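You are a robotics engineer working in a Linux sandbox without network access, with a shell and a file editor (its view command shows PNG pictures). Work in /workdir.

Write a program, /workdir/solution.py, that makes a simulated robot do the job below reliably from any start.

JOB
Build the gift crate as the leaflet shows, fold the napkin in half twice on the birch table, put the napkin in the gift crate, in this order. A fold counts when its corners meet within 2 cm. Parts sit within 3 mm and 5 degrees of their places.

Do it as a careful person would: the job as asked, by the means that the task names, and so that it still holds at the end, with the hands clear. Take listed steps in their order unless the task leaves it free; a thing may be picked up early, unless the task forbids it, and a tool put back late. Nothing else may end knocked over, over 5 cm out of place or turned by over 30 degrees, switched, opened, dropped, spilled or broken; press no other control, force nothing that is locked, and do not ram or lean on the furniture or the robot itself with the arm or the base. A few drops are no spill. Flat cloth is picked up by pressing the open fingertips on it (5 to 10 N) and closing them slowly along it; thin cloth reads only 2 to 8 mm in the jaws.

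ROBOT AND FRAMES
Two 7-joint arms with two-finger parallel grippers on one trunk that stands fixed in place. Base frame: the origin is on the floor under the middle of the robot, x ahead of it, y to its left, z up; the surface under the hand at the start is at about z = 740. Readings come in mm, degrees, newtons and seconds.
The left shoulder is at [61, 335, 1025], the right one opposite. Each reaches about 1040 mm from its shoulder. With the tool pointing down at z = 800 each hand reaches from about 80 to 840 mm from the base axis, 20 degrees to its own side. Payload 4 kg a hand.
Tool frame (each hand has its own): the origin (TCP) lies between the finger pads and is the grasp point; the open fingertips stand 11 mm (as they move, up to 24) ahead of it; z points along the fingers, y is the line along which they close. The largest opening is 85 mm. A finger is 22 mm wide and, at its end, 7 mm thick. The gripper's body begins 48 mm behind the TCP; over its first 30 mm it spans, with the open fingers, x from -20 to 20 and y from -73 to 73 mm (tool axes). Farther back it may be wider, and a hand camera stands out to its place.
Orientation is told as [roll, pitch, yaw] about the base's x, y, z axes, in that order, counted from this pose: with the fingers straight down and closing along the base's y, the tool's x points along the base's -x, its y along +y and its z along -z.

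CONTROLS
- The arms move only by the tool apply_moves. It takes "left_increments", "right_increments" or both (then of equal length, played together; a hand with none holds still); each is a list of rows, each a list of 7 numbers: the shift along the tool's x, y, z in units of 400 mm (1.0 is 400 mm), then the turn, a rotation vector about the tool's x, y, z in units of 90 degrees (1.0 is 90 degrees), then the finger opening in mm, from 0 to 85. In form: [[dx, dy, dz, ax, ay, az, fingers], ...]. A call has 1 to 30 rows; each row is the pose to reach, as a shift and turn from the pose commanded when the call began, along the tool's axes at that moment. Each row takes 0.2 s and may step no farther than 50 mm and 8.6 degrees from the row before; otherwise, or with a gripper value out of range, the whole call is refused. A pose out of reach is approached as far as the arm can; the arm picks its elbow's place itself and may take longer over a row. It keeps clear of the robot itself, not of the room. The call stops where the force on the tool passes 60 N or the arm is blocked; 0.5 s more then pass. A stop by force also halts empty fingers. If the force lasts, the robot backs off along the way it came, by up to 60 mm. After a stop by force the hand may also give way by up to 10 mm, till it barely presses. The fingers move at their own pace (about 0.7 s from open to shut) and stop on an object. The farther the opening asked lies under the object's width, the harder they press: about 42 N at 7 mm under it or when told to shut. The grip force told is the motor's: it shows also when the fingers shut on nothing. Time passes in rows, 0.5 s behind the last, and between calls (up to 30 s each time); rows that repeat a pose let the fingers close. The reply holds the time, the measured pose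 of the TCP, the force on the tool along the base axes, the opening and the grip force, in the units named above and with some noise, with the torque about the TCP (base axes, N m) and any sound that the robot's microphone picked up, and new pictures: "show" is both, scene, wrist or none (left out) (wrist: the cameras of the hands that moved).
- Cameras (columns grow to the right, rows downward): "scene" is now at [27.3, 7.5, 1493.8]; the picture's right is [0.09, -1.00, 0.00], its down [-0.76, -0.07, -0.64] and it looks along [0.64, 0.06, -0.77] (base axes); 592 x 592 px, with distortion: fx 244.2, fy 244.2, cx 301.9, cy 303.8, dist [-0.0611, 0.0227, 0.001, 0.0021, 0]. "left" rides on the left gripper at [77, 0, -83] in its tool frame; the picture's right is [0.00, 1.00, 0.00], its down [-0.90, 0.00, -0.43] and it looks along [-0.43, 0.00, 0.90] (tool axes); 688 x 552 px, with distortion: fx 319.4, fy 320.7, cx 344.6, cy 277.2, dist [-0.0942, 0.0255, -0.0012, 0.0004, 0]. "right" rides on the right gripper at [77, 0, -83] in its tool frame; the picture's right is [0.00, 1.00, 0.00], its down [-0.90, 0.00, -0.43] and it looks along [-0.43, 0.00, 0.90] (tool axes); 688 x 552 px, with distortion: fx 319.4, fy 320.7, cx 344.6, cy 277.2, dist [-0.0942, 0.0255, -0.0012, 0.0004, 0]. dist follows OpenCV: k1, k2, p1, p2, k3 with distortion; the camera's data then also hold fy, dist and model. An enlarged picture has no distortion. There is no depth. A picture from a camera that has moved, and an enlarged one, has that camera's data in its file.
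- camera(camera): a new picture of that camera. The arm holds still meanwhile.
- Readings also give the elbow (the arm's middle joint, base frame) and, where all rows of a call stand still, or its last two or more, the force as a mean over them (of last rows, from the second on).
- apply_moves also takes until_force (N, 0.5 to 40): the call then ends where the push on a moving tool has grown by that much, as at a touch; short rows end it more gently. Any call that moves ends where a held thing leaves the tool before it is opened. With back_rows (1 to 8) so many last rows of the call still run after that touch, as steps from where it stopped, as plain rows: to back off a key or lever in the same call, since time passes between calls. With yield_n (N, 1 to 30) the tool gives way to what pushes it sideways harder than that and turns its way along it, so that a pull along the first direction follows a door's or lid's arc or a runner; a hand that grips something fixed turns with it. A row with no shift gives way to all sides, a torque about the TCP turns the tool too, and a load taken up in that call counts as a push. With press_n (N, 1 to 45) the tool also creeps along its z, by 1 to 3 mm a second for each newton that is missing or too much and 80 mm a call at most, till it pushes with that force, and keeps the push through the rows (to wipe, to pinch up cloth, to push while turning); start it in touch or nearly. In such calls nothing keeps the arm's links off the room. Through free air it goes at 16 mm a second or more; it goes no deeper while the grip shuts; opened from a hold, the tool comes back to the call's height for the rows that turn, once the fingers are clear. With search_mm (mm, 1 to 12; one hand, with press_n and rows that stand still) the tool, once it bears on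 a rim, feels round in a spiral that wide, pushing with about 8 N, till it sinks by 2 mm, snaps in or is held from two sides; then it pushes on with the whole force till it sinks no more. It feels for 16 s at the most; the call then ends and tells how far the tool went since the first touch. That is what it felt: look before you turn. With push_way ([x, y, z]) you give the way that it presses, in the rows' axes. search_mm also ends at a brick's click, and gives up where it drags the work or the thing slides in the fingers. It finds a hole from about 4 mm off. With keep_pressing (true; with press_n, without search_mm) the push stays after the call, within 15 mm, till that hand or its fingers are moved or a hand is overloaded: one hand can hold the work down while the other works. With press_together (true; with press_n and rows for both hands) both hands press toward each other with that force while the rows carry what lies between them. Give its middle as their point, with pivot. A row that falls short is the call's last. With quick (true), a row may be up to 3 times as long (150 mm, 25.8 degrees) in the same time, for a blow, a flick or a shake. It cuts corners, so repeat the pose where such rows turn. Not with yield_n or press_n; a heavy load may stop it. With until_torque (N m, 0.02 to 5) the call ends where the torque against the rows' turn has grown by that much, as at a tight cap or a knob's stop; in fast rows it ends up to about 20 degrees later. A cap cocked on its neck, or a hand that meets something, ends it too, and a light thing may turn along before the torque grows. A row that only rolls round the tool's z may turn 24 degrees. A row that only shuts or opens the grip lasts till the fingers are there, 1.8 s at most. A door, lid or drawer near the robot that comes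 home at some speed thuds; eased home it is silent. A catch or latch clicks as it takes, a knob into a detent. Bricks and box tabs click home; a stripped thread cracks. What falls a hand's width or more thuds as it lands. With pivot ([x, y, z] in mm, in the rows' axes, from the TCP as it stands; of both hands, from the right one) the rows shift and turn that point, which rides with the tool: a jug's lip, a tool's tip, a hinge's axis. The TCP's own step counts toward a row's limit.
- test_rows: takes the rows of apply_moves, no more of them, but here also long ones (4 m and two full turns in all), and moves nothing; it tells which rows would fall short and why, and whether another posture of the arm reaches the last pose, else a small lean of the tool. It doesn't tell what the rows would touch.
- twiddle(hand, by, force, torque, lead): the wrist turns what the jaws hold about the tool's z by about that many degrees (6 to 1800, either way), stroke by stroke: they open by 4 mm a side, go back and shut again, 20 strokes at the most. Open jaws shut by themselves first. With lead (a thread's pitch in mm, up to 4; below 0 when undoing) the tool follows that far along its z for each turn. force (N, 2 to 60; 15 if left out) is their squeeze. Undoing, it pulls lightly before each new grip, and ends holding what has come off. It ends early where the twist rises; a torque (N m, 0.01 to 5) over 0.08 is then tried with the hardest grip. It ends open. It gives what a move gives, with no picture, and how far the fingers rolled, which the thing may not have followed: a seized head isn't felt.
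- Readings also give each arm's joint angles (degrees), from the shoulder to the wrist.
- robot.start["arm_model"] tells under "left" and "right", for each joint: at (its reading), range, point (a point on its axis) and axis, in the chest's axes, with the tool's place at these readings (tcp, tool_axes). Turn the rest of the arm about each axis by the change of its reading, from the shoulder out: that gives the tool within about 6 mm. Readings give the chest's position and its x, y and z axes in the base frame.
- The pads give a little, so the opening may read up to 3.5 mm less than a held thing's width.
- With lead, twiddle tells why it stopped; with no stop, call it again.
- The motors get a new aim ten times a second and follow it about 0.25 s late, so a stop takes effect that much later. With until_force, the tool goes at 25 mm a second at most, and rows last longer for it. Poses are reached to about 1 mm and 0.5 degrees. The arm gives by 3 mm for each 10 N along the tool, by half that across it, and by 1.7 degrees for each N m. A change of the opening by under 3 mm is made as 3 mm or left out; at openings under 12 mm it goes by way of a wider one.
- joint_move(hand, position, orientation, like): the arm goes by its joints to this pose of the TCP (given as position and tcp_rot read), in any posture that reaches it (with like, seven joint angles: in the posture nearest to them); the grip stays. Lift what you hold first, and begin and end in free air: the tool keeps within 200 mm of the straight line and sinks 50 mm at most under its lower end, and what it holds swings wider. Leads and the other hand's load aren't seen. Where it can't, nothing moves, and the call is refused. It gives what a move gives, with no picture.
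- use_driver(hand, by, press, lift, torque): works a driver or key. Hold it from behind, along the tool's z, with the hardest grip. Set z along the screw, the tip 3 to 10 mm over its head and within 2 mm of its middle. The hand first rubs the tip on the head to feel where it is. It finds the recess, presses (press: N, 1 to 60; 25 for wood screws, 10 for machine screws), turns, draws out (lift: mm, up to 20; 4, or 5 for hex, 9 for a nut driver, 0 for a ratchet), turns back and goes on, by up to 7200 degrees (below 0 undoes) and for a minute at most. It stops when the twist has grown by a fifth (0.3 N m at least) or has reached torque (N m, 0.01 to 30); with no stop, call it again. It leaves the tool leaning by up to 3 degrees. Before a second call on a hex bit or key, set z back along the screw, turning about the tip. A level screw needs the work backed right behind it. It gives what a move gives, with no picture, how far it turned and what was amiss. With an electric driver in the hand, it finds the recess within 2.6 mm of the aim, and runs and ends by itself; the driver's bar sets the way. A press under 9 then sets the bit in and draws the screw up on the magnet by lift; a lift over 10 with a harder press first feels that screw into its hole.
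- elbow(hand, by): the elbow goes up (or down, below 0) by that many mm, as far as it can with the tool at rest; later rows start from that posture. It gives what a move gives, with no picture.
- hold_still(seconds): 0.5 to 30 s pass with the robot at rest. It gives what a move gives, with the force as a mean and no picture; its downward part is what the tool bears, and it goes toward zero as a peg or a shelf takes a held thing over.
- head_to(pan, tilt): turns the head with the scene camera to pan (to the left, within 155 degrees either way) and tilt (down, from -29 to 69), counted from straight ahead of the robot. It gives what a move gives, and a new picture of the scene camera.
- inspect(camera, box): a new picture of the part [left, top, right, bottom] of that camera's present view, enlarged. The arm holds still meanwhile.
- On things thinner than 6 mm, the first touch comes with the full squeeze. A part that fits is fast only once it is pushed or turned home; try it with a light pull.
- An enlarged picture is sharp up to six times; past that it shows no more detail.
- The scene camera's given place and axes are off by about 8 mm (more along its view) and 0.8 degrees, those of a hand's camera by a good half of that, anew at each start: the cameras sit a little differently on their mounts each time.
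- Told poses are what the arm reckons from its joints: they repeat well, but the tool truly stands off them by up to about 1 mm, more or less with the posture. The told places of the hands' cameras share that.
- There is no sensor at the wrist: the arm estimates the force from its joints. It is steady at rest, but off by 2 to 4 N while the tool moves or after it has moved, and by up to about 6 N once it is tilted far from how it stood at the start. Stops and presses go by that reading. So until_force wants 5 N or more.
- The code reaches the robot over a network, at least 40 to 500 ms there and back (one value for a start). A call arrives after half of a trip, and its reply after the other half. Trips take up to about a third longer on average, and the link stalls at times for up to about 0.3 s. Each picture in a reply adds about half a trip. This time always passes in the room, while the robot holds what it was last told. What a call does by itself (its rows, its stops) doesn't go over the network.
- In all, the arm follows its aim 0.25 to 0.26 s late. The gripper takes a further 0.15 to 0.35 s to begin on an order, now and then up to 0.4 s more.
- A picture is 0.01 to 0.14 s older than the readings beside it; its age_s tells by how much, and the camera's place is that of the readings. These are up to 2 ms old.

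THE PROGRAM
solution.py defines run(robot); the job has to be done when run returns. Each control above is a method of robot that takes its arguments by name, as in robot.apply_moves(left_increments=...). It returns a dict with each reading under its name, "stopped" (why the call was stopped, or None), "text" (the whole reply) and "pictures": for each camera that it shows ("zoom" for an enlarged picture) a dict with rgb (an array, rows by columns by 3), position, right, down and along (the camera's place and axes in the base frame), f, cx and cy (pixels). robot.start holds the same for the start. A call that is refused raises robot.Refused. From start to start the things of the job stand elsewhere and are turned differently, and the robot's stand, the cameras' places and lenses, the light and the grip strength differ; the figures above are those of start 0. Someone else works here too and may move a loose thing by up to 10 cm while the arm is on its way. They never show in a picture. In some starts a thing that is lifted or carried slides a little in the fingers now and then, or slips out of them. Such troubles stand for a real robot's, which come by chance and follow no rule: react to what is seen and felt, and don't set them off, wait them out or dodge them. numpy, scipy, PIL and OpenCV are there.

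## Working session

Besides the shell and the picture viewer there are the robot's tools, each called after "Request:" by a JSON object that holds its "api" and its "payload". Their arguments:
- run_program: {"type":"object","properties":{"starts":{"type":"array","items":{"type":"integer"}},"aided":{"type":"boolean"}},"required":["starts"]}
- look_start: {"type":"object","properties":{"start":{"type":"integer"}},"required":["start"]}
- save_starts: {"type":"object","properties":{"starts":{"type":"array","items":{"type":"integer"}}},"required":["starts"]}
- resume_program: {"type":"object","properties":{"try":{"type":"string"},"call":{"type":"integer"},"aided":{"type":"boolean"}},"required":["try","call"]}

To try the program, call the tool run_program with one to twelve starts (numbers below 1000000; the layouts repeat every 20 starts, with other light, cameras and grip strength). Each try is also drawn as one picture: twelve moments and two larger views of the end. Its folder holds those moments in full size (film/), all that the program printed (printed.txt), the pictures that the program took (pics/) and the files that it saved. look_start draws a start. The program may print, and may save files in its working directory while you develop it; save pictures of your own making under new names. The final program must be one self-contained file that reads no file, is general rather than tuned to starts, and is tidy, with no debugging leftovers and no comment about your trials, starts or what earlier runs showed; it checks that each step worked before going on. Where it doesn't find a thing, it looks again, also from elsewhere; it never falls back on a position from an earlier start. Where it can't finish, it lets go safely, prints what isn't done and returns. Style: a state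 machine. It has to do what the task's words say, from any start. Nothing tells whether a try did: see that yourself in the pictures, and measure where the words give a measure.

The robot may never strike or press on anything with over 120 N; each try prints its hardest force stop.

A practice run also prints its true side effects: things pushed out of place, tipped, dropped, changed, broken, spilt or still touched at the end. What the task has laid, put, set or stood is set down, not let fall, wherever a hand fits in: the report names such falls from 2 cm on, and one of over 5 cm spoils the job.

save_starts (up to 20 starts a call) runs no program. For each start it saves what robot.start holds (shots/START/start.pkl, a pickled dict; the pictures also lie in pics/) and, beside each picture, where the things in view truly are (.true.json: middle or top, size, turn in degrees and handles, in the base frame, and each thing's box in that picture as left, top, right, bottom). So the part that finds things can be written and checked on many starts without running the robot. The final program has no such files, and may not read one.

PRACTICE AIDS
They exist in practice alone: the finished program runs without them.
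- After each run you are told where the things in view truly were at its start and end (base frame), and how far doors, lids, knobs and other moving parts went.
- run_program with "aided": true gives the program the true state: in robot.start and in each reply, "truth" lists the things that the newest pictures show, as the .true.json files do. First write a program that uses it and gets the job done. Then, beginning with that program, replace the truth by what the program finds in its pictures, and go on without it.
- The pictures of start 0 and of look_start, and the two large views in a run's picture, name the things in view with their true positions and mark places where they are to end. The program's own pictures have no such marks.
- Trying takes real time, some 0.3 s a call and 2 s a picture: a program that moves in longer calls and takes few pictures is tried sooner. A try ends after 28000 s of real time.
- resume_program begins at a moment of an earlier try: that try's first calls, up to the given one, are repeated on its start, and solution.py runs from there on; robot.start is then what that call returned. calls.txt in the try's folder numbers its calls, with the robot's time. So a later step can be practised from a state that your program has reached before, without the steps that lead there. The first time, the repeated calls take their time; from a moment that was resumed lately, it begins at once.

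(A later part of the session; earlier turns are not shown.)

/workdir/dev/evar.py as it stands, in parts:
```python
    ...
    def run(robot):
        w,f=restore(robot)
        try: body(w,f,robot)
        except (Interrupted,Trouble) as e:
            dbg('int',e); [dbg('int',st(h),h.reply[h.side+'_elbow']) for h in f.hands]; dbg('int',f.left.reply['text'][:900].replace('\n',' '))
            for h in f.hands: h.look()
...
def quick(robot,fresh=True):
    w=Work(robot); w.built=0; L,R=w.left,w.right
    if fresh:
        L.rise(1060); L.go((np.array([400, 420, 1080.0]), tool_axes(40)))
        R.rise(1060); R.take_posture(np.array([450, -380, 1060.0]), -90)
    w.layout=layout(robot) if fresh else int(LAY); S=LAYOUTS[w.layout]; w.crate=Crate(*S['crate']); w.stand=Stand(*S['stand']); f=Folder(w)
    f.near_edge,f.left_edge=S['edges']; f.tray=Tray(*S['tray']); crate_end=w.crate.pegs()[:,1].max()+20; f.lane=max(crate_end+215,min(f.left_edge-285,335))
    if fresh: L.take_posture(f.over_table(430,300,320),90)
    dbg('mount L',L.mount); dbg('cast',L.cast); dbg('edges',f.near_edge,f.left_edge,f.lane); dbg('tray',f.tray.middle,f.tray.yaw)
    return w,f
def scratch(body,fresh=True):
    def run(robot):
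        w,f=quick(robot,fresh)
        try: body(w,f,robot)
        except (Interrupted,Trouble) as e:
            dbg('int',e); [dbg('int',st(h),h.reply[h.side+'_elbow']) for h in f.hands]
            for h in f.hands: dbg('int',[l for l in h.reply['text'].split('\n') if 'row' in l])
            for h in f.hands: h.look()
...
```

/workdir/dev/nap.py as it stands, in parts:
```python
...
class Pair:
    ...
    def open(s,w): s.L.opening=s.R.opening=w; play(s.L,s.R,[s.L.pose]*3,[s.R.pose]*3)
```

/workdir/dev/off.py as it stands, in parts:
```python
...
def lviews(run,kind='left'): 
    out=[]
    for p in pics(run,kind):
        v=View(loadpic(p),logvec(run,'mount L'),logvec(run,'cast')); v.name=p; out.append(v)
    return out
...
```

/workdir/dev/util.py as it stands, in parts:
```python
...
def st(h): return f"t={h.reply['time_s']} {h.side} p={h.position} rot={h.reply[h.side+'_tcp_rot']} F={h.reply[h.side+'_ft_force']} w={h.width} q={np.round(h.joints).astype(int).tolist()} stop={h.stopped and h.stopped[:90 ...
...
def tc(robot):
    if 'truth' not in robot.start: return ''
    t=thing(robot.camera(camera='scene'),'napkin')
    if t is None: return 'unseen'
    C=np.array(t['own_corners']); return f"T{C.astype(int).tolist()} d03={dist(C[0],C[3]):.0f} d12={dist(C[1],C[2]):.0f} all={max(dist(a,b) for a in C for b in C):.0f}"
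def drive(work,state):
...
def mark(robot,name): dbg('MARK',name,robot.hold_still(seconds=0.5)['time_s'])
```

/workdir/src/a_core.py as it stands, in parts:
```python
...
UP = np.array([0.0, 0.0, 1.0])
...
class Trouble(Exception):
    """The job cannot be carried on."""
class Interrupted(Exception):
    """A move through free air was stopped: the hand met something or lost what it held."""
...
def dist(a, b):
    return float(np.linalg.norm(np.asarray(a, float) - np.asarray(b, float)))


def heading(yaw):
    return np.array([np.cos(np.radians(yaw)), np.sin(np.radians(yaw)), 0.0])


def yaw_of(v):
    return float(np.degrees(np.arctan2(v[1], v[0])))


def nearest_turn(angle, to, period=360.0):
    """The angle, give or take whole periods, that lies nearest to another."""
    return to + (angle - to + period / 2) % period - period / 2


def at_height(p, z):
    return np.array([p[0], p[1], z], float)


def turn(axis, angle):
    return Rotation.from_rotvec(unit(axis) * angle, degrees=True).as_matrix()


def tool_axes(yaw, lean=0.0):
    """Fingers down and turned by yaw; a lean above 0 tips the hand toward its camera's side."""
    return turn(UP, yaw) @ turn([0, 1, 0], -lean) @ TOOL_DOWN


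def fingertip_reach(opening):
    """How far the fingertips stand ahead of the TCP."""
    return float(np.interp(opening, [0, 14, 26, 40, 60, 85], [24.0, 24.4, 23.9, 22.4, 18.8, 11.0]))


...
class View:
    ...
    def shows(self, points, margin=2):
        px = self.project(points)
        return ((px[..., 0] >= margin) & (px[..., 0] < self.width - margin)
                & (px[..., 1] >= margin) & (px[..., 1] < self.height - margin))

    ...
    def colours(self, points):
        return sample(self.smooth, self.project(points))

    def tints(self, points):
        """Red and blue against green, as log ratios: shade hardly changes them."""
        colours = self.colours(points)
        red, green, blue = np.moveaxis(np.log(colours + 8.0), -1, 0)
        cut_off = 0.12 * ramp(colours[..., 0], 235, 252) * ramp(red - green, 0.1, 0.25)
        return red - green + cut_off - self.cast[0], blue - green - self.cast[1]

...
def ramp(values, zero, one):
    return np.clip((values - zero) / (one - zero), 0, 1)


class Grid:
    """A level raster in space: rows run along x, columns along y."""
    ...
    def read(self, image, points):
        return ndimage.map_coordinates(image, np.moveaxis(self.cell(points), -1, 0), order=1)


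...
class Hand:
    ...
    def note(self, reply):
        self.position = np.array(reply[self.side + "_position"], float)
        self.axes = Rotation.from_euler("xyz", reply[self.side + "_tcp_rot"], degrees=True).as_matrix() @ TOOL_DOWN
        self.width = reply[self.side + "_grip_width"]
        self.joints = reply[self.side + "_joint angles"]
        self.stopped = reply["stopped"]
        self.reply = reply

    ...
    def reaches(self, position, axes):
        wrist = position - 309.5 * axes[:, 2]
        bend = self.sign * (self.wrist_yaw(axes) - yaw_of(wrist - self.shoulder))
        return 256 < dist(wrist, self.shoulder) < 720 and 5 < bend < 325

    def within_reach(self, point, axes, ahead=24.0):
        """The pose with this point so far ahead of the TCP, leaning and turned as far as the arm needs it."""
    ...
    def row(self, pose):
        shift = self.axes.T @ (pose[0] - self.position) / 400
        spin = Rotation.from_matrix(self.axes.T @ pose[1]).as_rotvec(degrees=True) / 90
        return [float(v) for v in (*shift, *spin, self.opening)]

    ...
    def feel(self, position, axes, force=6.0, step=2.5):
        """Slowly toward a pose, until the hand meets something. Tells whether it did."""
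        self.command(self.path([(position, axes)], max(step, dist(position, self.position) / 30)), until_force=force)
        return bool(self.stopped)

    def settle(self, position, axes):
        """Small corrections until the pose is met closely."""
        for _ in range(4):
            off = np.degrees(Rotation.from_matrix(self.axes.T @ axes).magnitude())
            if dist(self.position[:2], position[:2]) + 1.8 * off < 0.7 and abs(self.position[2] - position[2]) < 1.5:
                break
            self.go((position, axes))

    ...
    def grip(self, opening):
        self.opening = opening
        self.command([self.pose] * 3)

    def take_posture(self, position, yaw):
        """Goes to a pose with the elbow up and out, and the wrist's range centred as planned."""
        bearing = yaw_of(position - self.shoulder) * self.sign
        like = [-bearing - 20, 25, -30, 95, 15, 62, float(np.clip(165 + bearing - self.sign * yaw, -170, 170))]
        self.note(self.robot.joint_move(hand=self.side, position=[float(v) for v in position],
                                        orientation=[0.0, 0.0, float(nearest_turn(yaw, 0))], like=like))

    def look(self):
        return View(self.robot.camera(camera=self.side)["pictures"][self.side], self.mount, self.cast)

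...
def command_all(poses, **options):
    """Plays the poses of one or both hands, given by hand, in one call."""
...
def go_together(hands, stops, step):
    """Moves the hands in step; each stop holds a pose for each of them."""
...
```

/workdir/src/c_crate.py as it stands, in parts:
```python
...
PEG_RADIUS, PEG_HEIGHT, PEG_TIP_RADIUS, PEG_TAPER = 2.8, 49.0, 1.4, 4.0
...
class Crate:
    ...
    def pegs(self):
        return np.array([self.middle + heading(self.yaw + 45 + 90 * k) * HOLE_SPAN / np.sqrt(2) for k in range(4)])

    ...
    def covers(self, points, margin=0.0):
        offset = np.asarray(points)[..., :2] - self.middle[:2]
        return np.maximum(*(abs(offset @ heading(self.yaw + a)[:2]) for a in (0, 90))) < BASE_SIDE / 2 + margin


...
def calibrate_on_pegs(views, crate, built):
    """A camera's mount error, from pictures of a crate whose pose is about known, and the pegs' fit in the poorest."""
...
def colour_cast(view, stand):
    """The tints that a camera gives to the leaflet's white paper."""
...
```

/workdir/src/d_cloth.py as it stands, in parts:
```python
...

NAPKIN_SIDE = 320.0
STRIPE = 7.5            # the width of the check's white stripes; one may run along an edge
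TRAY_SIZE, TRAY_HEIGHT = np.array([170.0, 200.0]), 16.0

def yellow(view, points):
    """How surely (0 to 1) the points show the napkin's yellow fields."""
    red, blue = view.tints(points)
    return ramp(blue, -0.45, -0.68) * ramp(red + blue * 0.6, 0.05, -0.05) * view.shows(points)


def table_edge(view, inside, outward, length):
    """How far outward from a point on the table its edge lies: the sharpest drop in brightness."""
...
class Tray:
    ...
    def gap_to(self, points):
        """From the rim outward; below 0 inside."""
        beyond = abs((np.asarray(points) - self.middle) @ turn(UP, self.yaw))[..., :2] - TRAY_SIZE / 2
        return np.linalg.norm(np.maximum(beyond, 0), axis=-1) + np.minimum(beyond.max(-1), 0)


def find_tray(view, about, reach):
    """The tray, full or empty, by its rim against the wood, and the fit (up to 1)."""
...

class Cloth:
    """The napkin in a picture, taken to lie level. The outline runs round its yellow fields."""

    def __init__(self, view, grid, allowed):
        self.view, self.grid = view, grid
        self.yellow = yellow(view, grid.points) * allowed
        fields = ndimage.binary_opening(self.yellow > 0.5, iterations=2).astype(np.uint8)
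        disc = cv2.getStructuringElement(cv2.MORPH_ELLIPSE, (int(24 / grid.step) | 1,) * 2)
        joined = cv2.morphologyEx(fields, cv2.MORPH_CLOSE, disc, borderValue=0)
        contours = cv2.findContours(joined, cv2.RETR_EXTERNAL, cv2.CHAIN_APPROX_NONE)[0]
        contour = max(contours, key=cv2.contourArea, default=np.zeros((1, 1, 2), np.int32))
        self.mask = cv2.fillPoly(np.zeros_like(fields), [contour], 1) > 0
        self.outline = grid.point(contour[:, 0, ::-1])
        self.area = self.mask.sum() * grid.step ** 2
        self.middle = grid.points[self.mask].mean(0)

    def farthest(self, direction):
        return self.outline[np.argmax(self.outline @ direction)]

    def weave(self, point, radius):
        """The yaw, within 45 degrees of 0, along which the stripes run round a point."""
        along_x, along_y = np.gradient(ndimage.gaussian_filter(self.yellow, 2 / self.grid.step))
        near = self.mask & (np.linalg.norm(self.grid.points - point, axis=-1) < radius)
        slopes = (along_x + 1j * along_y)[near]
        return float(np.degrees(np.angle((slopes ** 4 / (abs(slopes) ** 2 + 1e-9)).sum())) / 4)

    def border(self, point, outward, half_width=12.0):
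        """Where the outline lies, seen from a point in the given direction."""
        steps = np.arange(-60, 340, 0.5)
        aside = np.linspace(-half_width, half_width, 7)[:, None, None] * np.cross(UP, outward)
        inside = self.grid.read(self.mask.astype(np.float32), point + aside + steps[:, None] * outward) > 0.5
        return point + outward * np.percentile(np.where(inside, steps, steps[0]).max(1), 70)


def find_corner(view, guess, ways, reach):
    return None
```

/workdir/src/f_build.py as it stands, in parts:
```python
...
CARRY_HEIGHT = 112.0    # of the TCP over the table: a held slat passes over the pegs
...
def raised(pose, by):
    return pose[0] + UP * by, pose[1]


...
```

View /workdir/v/a.png

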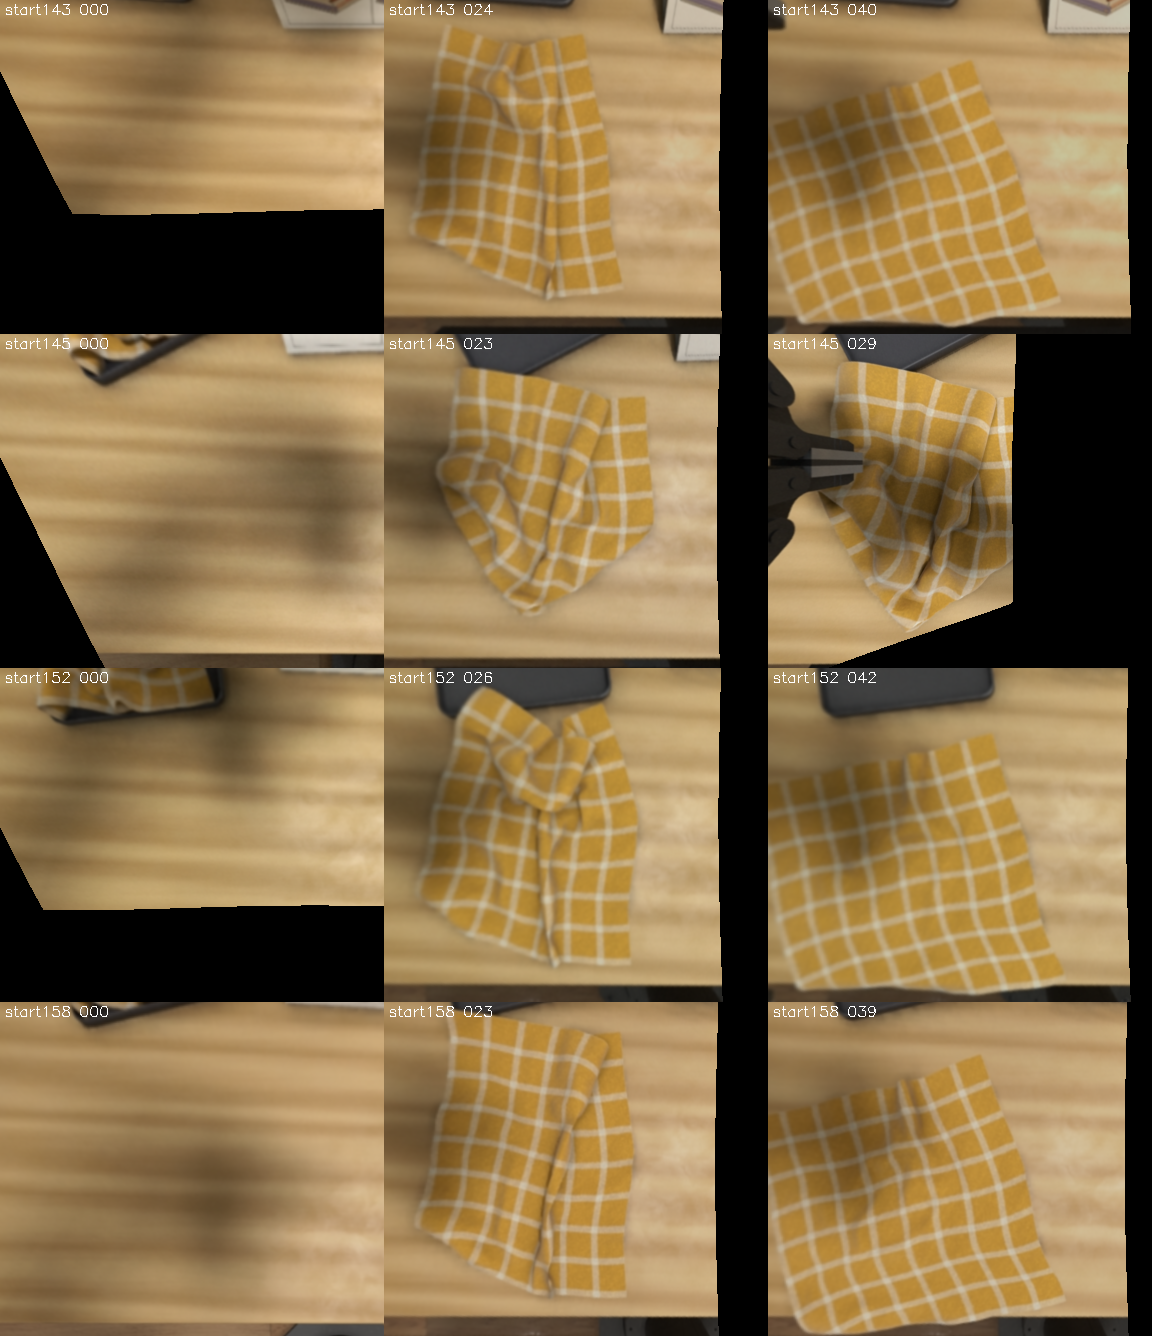

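```bash
cd /workdir; cp src/g_fold.py keep/g_fold_corner.py; cp src/d_cloth.py keep/d_cloth_old.py
python3 - <<'E'
s=open('src/d_cloth.py').read()
s=s.replace('''NAPKIN_SIDE = 320.0
STRIPE = 7.5            # the width of the check's white stripes; one may run along an edge
''','''FIELD, STRIPE = 32.5, 7.5       # the check has 8 by 8 yellow fields and white stripes; two stripes are hems
HALF_SIDE = 152.0               # of the napkin as it lies on the table
''')
s=s.replace("return ramp(blue, -0.45, -0.68) * ramp(red + blue * 0.6, 0.05, -0.05) * view.shows(points)",
"return ramp(blue, -0.38, -0.6) * ramp(red, 0.55, 0.45) * view.shows(points)")
i=s.index('class Cloth:')
s=s[:i]+'''class Cloth:
    """The napkin in a picture, taken to lie level. The outline runs round its yellow fields."""

    def __init__(self, view, grid, allowed):
        self.view, self.grid = view, grid
        self.yellow = yellow(view, grid.points) * allowed
        fields = ndimage.binary_opening(self.yellow > 0.5, iterations=2).astype(np.uint8)
        disc = cv2.getStructuringElement(cv2.MORPH_ELLIPSE, (int(24 / grid.step) | 1,) * 2)
        joined = cv2.morphologyEx(fields, cv2.MORPH_CLOSE, disc, borderValue=0)
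        contours = cv2.findContours(joined, cv2.RETR_EXTERNAL, cv2.CHAIN_APPROX_NONE)[0]
        contour = max(contours, key=cv2.contourArea, default=np.zeros((1, 1, 2), np.int32))
        self.mask = cv2.fillPoly(np.zeros_like(fields), [contour], 1) > 0
        self.depth = (ndimage.distance_transform_edt(self.mask) - ndimage.distance_transform_edt(~self.mask)) * grid.step
        self.area = self.mask.sum() * grid.step ** 2
        self.middle = grid.points[self.mask].mean(0)
        sizes = np.bincount(ndimage.label(fields * self.mask)[0].ravel())[1:] * grid.step ** 2
        self.whole_fields = int((abs(sizes / FIELD ** 2 - 0.92) < 0.3).sum())

    def farthest(self, yaw, inset=0.0):
        """Of the points that lie so far inside the outline, the farthest in a direction."""
        points = self.grid.points[self.depth >= min(inset, self.depth.max())]
        return points[np.argmax(points @ heading(yaw))]

    def weave(self):
        """The yaw, within 45 degrees of 0, along which the stripes run."""
        along_x, along_y = np.gradient(ndimage.gaussian_filter(self.yellow, 2 / self.grid.step))
        slopes = (along_x + 1j * along_y)[self.mask]
        return float(np.degrees(np.angle((slopes ** 4 / (abs(slopes) ** 2 + 1e-9)).sum())) / 4)

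    def profile(self, image, point, way, steps, half_width):
        """An image's values along a strip, row by row."""
        aside = np.linspace(-half_width, half_width, 9)[:, None, None] * np.cross(UP, way)
        return self.grid.read(image.astype(np.float32), point + aside + steps[:, None] * way)

    def border(self, point, outward, half_width=14.0):
        """Where the outline lies, seen from a point in the given direction."""
        steps = np.arange(-60, 340, 0.5)
        inside = self.profile(self.mask, point, outward, steps, half_width) > 0.5
        return point + outward * np.percentile(np.where(inside, steps, steps[0]).max(1), 65)

    def size(self, yaw):
        return dist(self.border(self.middle, heading(yaw), 40), self.border(self.middle, heading(yaw + 180), 40))

    def stripe(self, point, across, reach=19.0):
        """The middle of the white stripe that lies nearest to a point, across the given direction."""
        steps = np.arange(-reach - 6, reach + 6, 0.5)
        white = 1 - np.median(self.profile(self.yellow, point, across, steps, 11), 0)
        rough = steps[np.argmax(ndimage.gaussian_filter1d(white, 5) * (abs(steps) <= reach))]
        return point + across * np.average(steps, weights=white * (abs(steps - rough) < 7) + 1e-9)

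    def to_hem(self, way):
        """Of a direction and its opposite, the one in which the napkin ends with a white stripe."""
        def whiteness(outward):
            starts = self.middle + np.linspace(-0.3, 0.3, 9)[:, None] * np.cross(UP, way) * self.size(yaw_of(way) + 90)
            edges = np.array([self.border(start, outward, 5) for start in starts])
            return np.median(self.view.tints(edges + outward * 5)[1] - self.view.tints(edges + outward * 14)[1])

        dbg('hem', way, whiteness(way), whiteness(-way))
        return max((way, -way), key=whiteness)

    def still_shows_in(self, view):
        """Whether the napkin lies where it did, as far as another picture shows."""
        points = self.grid.points[::3, ::3]
        depth, brightness = self.depth[::3, ::3], view.colours(points)[..., 0]
        lit = view.shows(points) & (brightness > 0.45 * np.percentile(brightness[view.shows(points)], 90))
        fields = yellow(view, points) > 0.5
        bare = ndimage.binary_opening(lit & ~fields, np.ones((6, 6))) & (depth > 10)
        stray = ndimage.binary_opening(lit & fields, np.ones((3, 3))) & (depth < -14) & (depth > -50)
        dbg('still', bare.sum(), stray.sum())
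        return bare.sum() + stray.sum() < 120
'''
open('src/d_cloth.py','w').write(s)
E
cat > src/g_fold.py <<'E'


# ---------------------------------------------------------------- folding the napkin

LEAST_PINCH = 1.2       # the jaws read at least this much with cloth between them
SPREAD_SIDE = 284.0     # the square to whose corners the fingertips draw the napkin

# Ways for both hands to pinch cloth, closing across the line between them: the opening, the press,
# and each hand's turn from that line and its lean, which keep the wrists and the cameras apart.
Pinch = collections.namedtuple("Pinch", "opening press turns leans")
ONE_LAYER = Pinch(33.0, 7, (0, -180), (0, 0))
TWO_LAYERS = Pinch(60.0, 9, (180, 0), (2, 6))
FOUR_LAYERS = Pinch(54.0, 7, (180, -180), (14, -8))


class Carry:
    """Both hands with cloth between their fingertips.

    A stop is their middle, then the yaw of the line from the right one to the left, and their span.
    """

    def __init__(self, left, right):
        self.hands = (left, right)
        self.stop = np.hstack([(left.tip + right.tip) / 2, yaw_of(left.tip - right.tip), dist(left.tip[:2], right.tip[:2])])
        self.own_axes = [turn(UP, -self.yaw) @ hand.axes for hand in self.hands]

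    @property
    def middle(self):
        return self.stop[:3]

    @property
    def yaw(self):
        return self.stop[3]

    @property
    def span(self):
        return self.stop[4]

    def poses(self, stop):
        yaw, span = stop[3:]
        return [hand.within_reach(stop[:3] + heading(yaw) * hand.sign * span / 2, turn(UP, yaw) @ axes)
                for hand, axes in zip(self.hands, self.own_axes)]

    def go(self, *stops, step=12.0):
        """Through the stops; what a stop leaves out stays as it was."""
        poses = []
        for middle, *rest in stops:
            stop = np.array([*middle, *rest, *self.stop[3 + len(rest):]])
            count = int(max(dist(stop[:3], self.middle) / 45, abs(stop[3] - self.yaw) / 10)) + 1
            poses += [self.poses(between) for between in np.linspace(self.stop, stop, count + 1)[1:]]
            self.stop = stop
        go_together(self.hands, poses, step)
        dbg('carried', self.stop.round(), [h.width for h in self.hands], tc(self.hands[0].robot))
        if min(hand.width for hand in self.hands) < LEAST_PINCH / 2:
            raise Interrupted("the napkin has left the fingers")


class Folder:
    """The states that fold the napkin and lay it in the crate. Each returns the state that follows."""

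    def __init__(self, work):
        self.work, self.left, self.right = work, work.left, work.right
        self.hands = (self.left, self.right)
        self.near_edge = self.left_edge = None      # the table's
        self.lane = self.fold_lane = None           # the y at which the napkin is spread, and laid once folded
        self.tray = self.bundle = self.carry = None

    # -- seeing

    def over_table(self, x, y, height):
        return np.array([x, y, self.work.table_z + height])

    def from_edge(self, ahead, y, height):
        return self.over_table(self.near_edge + ahead, y, height)

    def travel(self, hand, pose, opening=None):
        self.work.travel(hand, pose, self.work.table_z + CARRY_HEIGHT, opening)

    def park_right(self):
        self.travel(self.right, (self.over_table(400, self.work.crate.middle[1] - 60, 280), tool_axes(-90)), 60)

    def look_at(self, point, yaw, distance):
        self.travel(self.left, self.left.within_reach(point, tool_axes(yaw), distance), 85)
        return self.left.look()

    def cloth_in(self, view, height=2.0):
        work = self.work
        grid = Grid((self.near_edge - 30, work.crate.middle[1]), (self.near_edge + 600, self.left_edge + 30),
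                    work.table_z + height, 1.0)
        return Cloth(view, grid, ~work.crate.covers(grid.points) & (work.stand.gap_to(grid.points) > 0))

    def survey(self, point, distance, height=2.0):
        """The napkin as the left hand sees it from above a place."""
        self.park_right()
        cloth = self.cloth_in(self.look_at(point - [0, 30, 0], 90, distance), height)
        dbg('survey', round(cloth.area), cloth.whole_fields, cloth.middle.round(), round(cloth.weave()),
            round(cloth.size(cloth.weave())), round(cloth.size(cloth.weave() + 90)), tc(self.work.robot))
        return cloth

    # -- handling

    def on_table(self, hand, point, yaw, lean, opening):
        """The pose with the open fingertips on the table; the hand leans otherwise than asked if the arm needs it."""
        for change in sorted(range(-30, 31, 2), key=abs):
            axes = tool_axes(yaw, lean + change)
            pose = (at_height(point, self.work.table_z) - axes[:, 2] * fingertip_reach(opening), axes)
            if hand.reaches(*pose):
                return pose
        raise Trouble("the napkin is out of reach")

    def hover(self, poses, opening):
        """Brings the hands over their poses, each from its own side."""
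        room = max(0.0, 300 - (poses[0][0][1] - poses[1][0][1])) / 2
        for hand, (position, axes) in zip(self.hands, poses):
            beside = at_height(position, self.work.table_z + CARRY_HEIGHT) + [0, hand.sign * room, 0]
            self.travel(hand, hand.within_reach(beside, axes, 0), opening)
        go_together(self.hands, [[raised(pose, 60) for pose in poses]], 25)

    def touch_down(self, poses, height):
        go_together(self.hands, [[raised(pose, height) for pose in poses]], 20)
        for hand, pose in zip(self.hands, poses):
            hand.settle(*raised(pose, height))
            hand.feel(*raised(pose, -8), 5)

    def pinch(self, cloth, points, kind, still=np.zeros(3)):
        """Presses the open fingertips on the cloth and shuts them along it in stages. Tells whether both hold it.

        The fingers on the side that still points to stay where they are.
        """
        yaw = yaw_of(points[0] - points[1])
        dbg('pinch at', np.round(points, 1)[:, :2].tolist())
        poses = [self.on_table(hand, point, yaw + own, lean, kind.opening)
                 for hand, point, own, lean in zip(self.hands, points, kind.turns, kind.leans)]
        self.hover(poses, kind.opening)
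        if not cloth.still_shows_in(self.left.look()):
            self.withdraw()
            return False
        self.touch_down(poses, 14)
        widths = [kind.opening]
        for stage in (0.6, 0.27):
            widths += [*np.linspace(widths[-1], max(kind.opening * stage, 12), 6)[1:]]
            widths += widths[-1:] * 3
        rows = {hand.side + "_increments": [] for hand in self.hands}
        for hand, width in itertools.product(self.hands, widths + [12.0] + [0.0] * 5):
            hand.opening = width
            pose = (hand.position + still * (kind.opening - max(width, 5)) / 2, hand.axes)
            rows[hand.side + "_increments"].append(hand.row(pose))
        reply = self.work.robot.apply_moves(**rows, press_n=kind.press)
        for hand in self.hands:
            hand.note(reply)
        dbg('pinch', [h.width for h in self.hands], tc(self.work.robot))
        self.carry = Carry(*self.hands)
        if min(hand.width for hand in self.hands) < LEAST_PINCH:
            self.let_go()
            return False
        return True

    def withdraw(self):
        """Both hands up, then apart."""
        up = [hand.tip + UP * max(0.0, self.work.table_z + 95 - hand.tip[2]) for hand in self.hands]
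        room = np.array([0, max(0.0, 260 - (up[0][1] - up[1][1])) / 2, 0])
        go_together(self.hands, [[hand.within_reach(tip + room * hand.sign * share, hand.axes)
                                  for hand, tip in zip(self.hands, up)] for share in (0, 1)], 20)

    def let_go(self):
        for hand in self.hands:
            hand.opening = 36.0
        command_all({hand: [hand.pose] * 3 for hand in self.hands})
        self.withdraw()

    def draw_apart(self, starts, ends):
        """Presses the shut fingertips on two points of the cloth and slides them to others."""
        axes = [tool_axes(150), tool_axes(-90)]
        starts, ends = ([hand.within_reach(at_height(point, self.work.table_z), own)
                         for hand, point, own in zip(self.hands, points, axes)] for points in (starts, ends))
        self.hover(starts, 0)
        self.touch_down(starts, 28)
        ways = [hand.way(start, end) for hand, start, end in zip(self.hands, starts, ends)]
        count = int(max(max(dist(start[0], end[0]) / 12, angle / 5)
                        for start, end, (_, angle) in zip(starts, ends, ways))) + 1
        for shares in np.array_split(np.linspace(0, 1, count + 1)[1:], count // 26 + 1):
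            if command_all({hand: [raised(pose_at(share), hand.tip[2] - self.work.table_z) for share in shares]
                            for hand, (pose_at, _) in zip(self.hands, ways)}, press_n=5):
                raise Interrupted(self.left.stopped)
        dbg('dragged', [h.tip.round() for h in self.hands])
        self.withdraw()

    def spread_corners(self):
        """The corners of the square to which the napkin is drawn, clear of the tray: two near, two far."""
        far = np.array([self.from_edge(318, self.lane + hand.sign * SPREAD_SIDE / 2, 0) for hand in self.hands])
        while self.tray.gap_to(far).min() < 24:
            far[:, 0] -= 1
        near = far - [min(SPREAD_SIDE, far[0, 0] - self.near_edge - 22), 0, 0]
        return near, far

    # -- states: out of the tray

    def get_to_know(self):
        """Sets the left camera right by the crate's pegs, and finds the table's edges."""
        work, left = self.work, self.left
        self.travel(self.right, (self.over_table(400, work.crate.middle[1] - 330, 320), tool_axes(-90)), 60)
        left.take_posture(self.over_table(430, 300, 320), 90)
        views = [self.look_at(work.crate.middle + UP * PEG_HEIGHT, yaw, distance)
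                 for yaw, distance in ((0, 140), (20, 330), (90, 230), (180, 130), (225, 310))]
        mount, fit = calibrate_on_pegs(views, work.crate, work.built)
        dbg('mount L', mount, fit)
        left.mount = mount
        inside = self.over_table(420, work.crate.middle[1] + 370, 0)
        view = self.look_at(inside, 90, 360)
        view.cast = left.cast = colour_cast(view, work.stand)
        dbg('cast', left.cast)
        self.near_edge = inside[0] - table_edge(view, inside, heading(180), 245)
        inside = self.from_edge(170, inside[1] + 200, 0)
        self.left_edge = inside[1] + table_edge(view, inside, heading(90), 230)
        crate_end = work.crate.pegs()[:, 1].max() + 20
        self.lane = max(crate_end + 215, min(self.left_edge - 285, 335))
        self.fold_lane = max(crate_end + 185, 230)
        dbg('edges', self.near_edge, self.left_edge, self.lane)
        self.bundle = self.cloth_in(view, 25).middle
        return self.draw_out

    def draw_out(self):
        """Takes the bundle by a crest of its near edge and draws it out of the tray, toward the robot."""
        left = self.left
        view = self.look_at(at_height(self.bundle, self.work.table_z + TRAY_HEIGHT), 180, 200)
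        cloth = self.cloth_in(view, 22)
        self.tray, fit = find_tray(view, at_height(cloth.middle, self.work.table_z + TRAY_HEIGHT), 25)
        ahead, aside = heading(self.tray.yaw), heading(self.tray.yaw + 90)
        dbg('tray', self.tray.middle, self.tray.yaw, fit, 'cloth', (cloth.middle - self.tray.middle) @ turn(UP, self.tray.yaw), cloth.weave() - self.tray.yaw, cloth.area)
        crest = self.tray.middle - ahead * 68 + aside * 14
        axes = tool_axes(self.tray.yaw + 180)
        pose = left.within_reach(at_height(crest, self.work.table_z + 20), axes)
        self.travel(left, raised(pose, 70), 50)
        left.go(pose, step=12)
        left.opening = 0.0
        left.note(self.work.robot.apply_moves(left_increments=[[0.0] * 6 + [float(w)] for w in (42, 34, 26, 18, 0, 0, 0)]))
        dbg('snatch', left.width)
        tips = [self.over_table(*crest[:2], 45), self.over_table(*(crest - ahead * 70)[:2], 35),
                self.from_edge(40, self.lane, 25), self.from_edge(40, self.lane, 5)]
        left.go(*(left.within_reach(tip, axes) for tip in tips), step=15)
        left.grip(40)
        left.go(left.within_reach(left.tip + UP * 90, axes), step=18)
        return self.spread_near

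    def spread_near(self):
        """Draws the two near corners apart."""
        cloth = self.survey(self.from_edge(180, self.lane + 30, 0), 330)
        self.draw_apart([cloth.farthest(yaw, 15) for yaw in (135, 225)], self.spread_corners()[0])
        return self.spread_far

    def spread_far(self):
        """Draws the two far corners apart and away, which also rolls out what is tucked under at the near ones."""
        cloth = self.survey(self.from_edge(180, self.lane + 30, 0), 330)
        self.draw_apart([cloth.farthest(yaw, 15) for yaw in (45, -45)], self.spread_corners()[1])
        return self.pinch_middle

    # -- states: the folds

    def pinch_middle(self):
        """Pinches the open napkin at both ends of its middle line."""
        cloth = self.survey(self.from_edge(170, self.lane, 0), 300)
        yaw = cloth.weave()
        ahead, aside = heading(yaw), heading(yaw + 90)
        if cloth.whole_fields < 46 or cloth.size(yaw + 90) < 280:
            return self.spread_near
        hem_across, hem_beside = cloth.to_hem(ahead), cloth.to_hem(aside)
        points = []
        for hand in self.hands:
            outward = aside * hand.sign
            rough = cloth.farthest(yaw + 45 * hand.sign) - ahead * (HALF_SIDE + 2)
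            middle = cloth.stripe(cloth.border(rough, outward) - outward * FIELD / 2, ahead) + hem_across * STRIPE / 2
            points.append(cloth.border(middle, outward) - outward * (17 - STRIPE * (hem_beside @ outward > 0)))
        return self.lay_half if self.pinch(cloth, points, ONE_LAYER) else self.pinch_middle

    def lay_half(self):
        """Lifts the napkin, so that it hangs in halves, and draws it over the table's edge onto the top."""
        carry = self.carry
        carry.go((carry.middle + UP * 20, carry.yaw, min(290, carry.span + 15)), (carry.middle + UP * 185,))
        carry.go((self.from_edge(-15, self.fold_lane, 185), 90), step=18)
        carry.go(*((self.from_edge(ahead, self.fold_lane, height),)
                   for ahead, height in ((-15, 60), (25, 25), (120, 14), (262, 6))))
        self.let_go()
        dbg('FOLDED 1', tc(self.work.robot))
        return self.pinch_half

    def pinch_half(self):
        """Pinches both layers of the half on its middle line, at the crease and at the hems."""
        cloth = self.survey(self.from_edge(190, self.fold_lane, 0), 260, 3)
        yaw = cloth.weave()
        ahead, aside = heading(yaw), heading(yaw + 90)
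        crease = cloth.border(cloth.middle, ahead)
        rough = (cloth.border(cloth.middle, aside, 40) + cloth.border(cloth.middle, -aside, 40)) / 2
        rough = rough + ahead * ((crease - rough) @ ahead)
        shift = cloth.to_hem(aside) * STRIPE / 2
        at_crease, at_hem = (cloth.stripe(rough - ahead * back, aside) + shift for back in (18, HALF_SIDE - 30))
        at_crease = cloth.border(at_crease, ahead) - ahead * 11
        upper_hem = cloth.stripe(at_hem - ahead * 19 + aside * 15, ahead, 10) - aside * 15 - ahead * STRIPE / 2
        dbg('half', 'crease', at_crease + ahead * 11, 'upper', upper_hem, 'lower', cloth.border(at_hem, -ahead))
        mark(self.work.robot, 'half')
        return self.lay_quarter if self.pinch(cloth, [at_crease, upper_hem], TWO_LAYERS) else self.pinch_half

    def lay_quarter(self):
        """Lifts the half, so that it hangs in quarters, and sweeps it to the left while lowering it."""
        carry = self.carry
        carry.go((carry.middle + UP * 20, carry.yaw, carry.span + 2), (carry.middle + UP * 170,))
        carry.go(*((self.over_table(carry.middle[0], self.fold_lane + aside, height),) for aside, height
                   in ((-120, 170), (-115, 150), (-95, 120), (-65, 90), (-10, 35), (40, 20), (65, 6))))
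        self.let_go()
        dbg('FOLDED 2', tc(self.work.robot))
        return self.pinch_quarter

    # -- states: into the crate

    def pinch_quarter(self):
        """Shoves the last crease against the fingers that stand on the quarter, which pinches up all layers."""
        cloth = self.survey(self.carry.middle - [0, 75, 0], 200, 5)
        yaw = cloth.weave()
        ahead, aside = heading(yaw), heading(yaw + 90)
        inside = cloth.middle + aside * 50
        points = [cloth.border(cloth.border(inside, way) - way * inset, aside) + aside * (FOUR_LAYERS.opening / 2 - 42)
                  for way, inset in ((ahead, 18), (-ahead, 25))]
        mark(self.work.robot, 'quarter')
        return self.lay_in_crate if self.pinch(cloth, points, FOUR_LAYERS, -aside) else self.pinch_quarter

    def lay_in_crate(self):
        """Draws the hanging quarter over the crate's near wall and sets it down on the floor."""
        carry, crate = self.carry, self.work.crate
        yaw = nearest_turn(crate.yaw, 0, 90)

        def stop(ahead, height):
            return crate.middle + heading(yaw) * ahead + UP * height, yaw + 90

        inward = heading(carry.yaw - 90)
        carry.go((carry.middle + inward * 15 + UP * 50,), (carry.middle + inward * 80 + UP * 170,))
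        carry.go((at_height(carry.middle, crate.middle[2] + 205), 45), stop(-135, 205), step=18)
        carry.go(stop(-135, 130), stop(-96, 80), stop(0, 55), stop(38, 36), stop(50, 8))
        self.let_go()
        dbg('IN', tc(self.work.robot), crate.middle)
        return self.check_crate

    def check_crate(self):
        self.park_right()
        self.look_at(self.work.crate.middle, 0, 200)
        return None

    def recover(self):
        dbg(st(self.left)); dbg(st(self.right))
        for h in self.hands: dbg('int',[l for l in h.reply['text'].split('\n') if 'row' in l]); h.look()
        raise Trouble("stopped")
E
cat > dev/t13.py <<'E'
exec(open('dev/off.py').read())
def dbg(*a): print('   ',*a)
for r,k in [('080_start143',3),('080_start152',3),('080_start158',3),('061_start123',-1),('061_start137',-1),('061_start132',-1),('060_start109',-1),('060_start126',-1),('061_start104',-1),('075_start123',-1),('079_start123',-1)]:
    e=[float(x) for x in re.search(r'edges (.*)',open(f'runs/{r}/log.txt').read()).group(1).split()]
    v=lviews(r)[k]; g=Grid((e[0]-30,e[2]-250),(e[0]+370,e[2]+200),742,1.0); t=time.time(); c=Cloth(v,g,np.ones(g.shape,bool))
    y=c.weave(); print(r,c.area,c.whole_fields,round(y),c.size(y),c.size(y+90),time.time()-t)
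    c.to_hem(heading(y)); c.to_hem(heading(y+90))
E
python3 dev/t13.py
```

```text
080_start143 85449.0 64 0 294.0999999999999 295.40000000000003 0.13555574417114258
    hem [1.   0.01 0.  ] -0.0038099288940429688 0.12193632125854495
    hem [-0.01  1.    0.  ] 0.07667589187622073 0.0036644935607910156
080_start152 89759.0 64 1 300.9 307.29999999999995 0.09588456153869629
    hem [1.   0.01 0.  ] -0.005113124847412109 0.07603788375854495
    hem [-0.01  1.    0.  ] 0.04588556289672854 0.007342815399169922
080_start158 89313.0 64 1 300.40000000000003 305.29999999999995 0.09421038627624512
    hem [1.   0.01 0.  ] 0.0003323554992675781 0.10723781585693362
    hem [-0.01  1.    0.  ] 0.09557533264160159 0.0037589073181152344
061_start123 88725.0 64 1 301.1 299.8 0.1542835235595703
    hem [1.   0.02 0.  ] -0.0022029876708984375 0.11818122863769531
    hem [-0.02  1.    0.  ] 0.07000923156738281 -0.0034952163696289062
061_start137 89971.0 62 -1 295.1 308.90000000000003 0.09541559219360352
    hem [ 1.   -0.02  0.  ] -0.024549007415771484 0.07909202575683594
    hem [0.02 1.   0.  ] 0.09455347061157227 -0.0041637420654296875
061_start132 83804.0 58 -2 300.2 292.20000000000005 0.08279252052307129
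    hem [ 1.   -0.03  0.  ] -0.06756091117858887 0.0763387680053711
    hem [0.03 1.   0.  ] 0.042325496673583984 -0.011156558990478516
060_start109 89126.0 60 1 293.3 302.7 0.15067481994628906
    hem [1.   0.02 0.  ] -0.04508209228515625 0.09093379974365234
    hem [-0.02  1.    0.  ] 0.0819711685180664 -0.005537986755371094
060_start126 81616.0 49 -3 285.69999999999993 283.59999999999997 0.15129804611206055
    hem [ 1.   -0.06  0.  ] -0.015630245208740234 0.10267591476440427
    hem [0.06 1.   0.  ] 0.08194684982299802 0.008014678955078125
061_start104 74700.0 51 -5 281.29999999999995 278.8 0.07964134216308594
    hem [ 1.   -0.08  0.  ] -0.051324367523193366 0.08051109313964844
    hem [0.08 1.   0.  ] -0.0015892982482910156 0.002219676971435547
075_start123 20706.0 15 -2 149.4 137.8 0.07540035247802734
    hem [ 1.   -0.03  0.  ] 0.0010037422180175781 0.13399839401245117
    hem [0.03 1.   0.  ] 0.12291383743286133 0.01630258560180664
079_start123 22860.0 16 2 155.7 152.6 0.1305990219116211
    hem [1.   0.03 0.  ] 0.032198429107666016 0.015984535217285156
    hem [-0.03  1.    0.  ] 0.14193010330200195 -0.0030727386474609375
```

```bash
cd /workdir; cat > dev/e41.py <<'E'
@scratch
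def run(w,f,robot):
    drive(w,f.get_to_know)
E
python3 - <<'E'
s=open('dev/lib38.py').read()
s=s.replace("""    dbg('mount L',L.mount); dbg('cast',L.cast); dbg('edges',f.near_edge,f.left_edge,f.lane); dbg('tray',f.tray.middle,f.tray.yaw)\n""","")
open('dev/lib38.py','w').write(s)
E
cat > dev/var <<'E'
# usage: var eN "python assignments" ; builds solution from libs + dev/eN.py
cd /workdir; (cat dev/layouts.py dev/lib38.py $(ls dev/lib5*.py 2>/dev/null) dev/$1.py; echo "$2") > dev/evar.py; bash dev/mk evar
E
bash dev/var e41 ""
```

```text
(no output)
```

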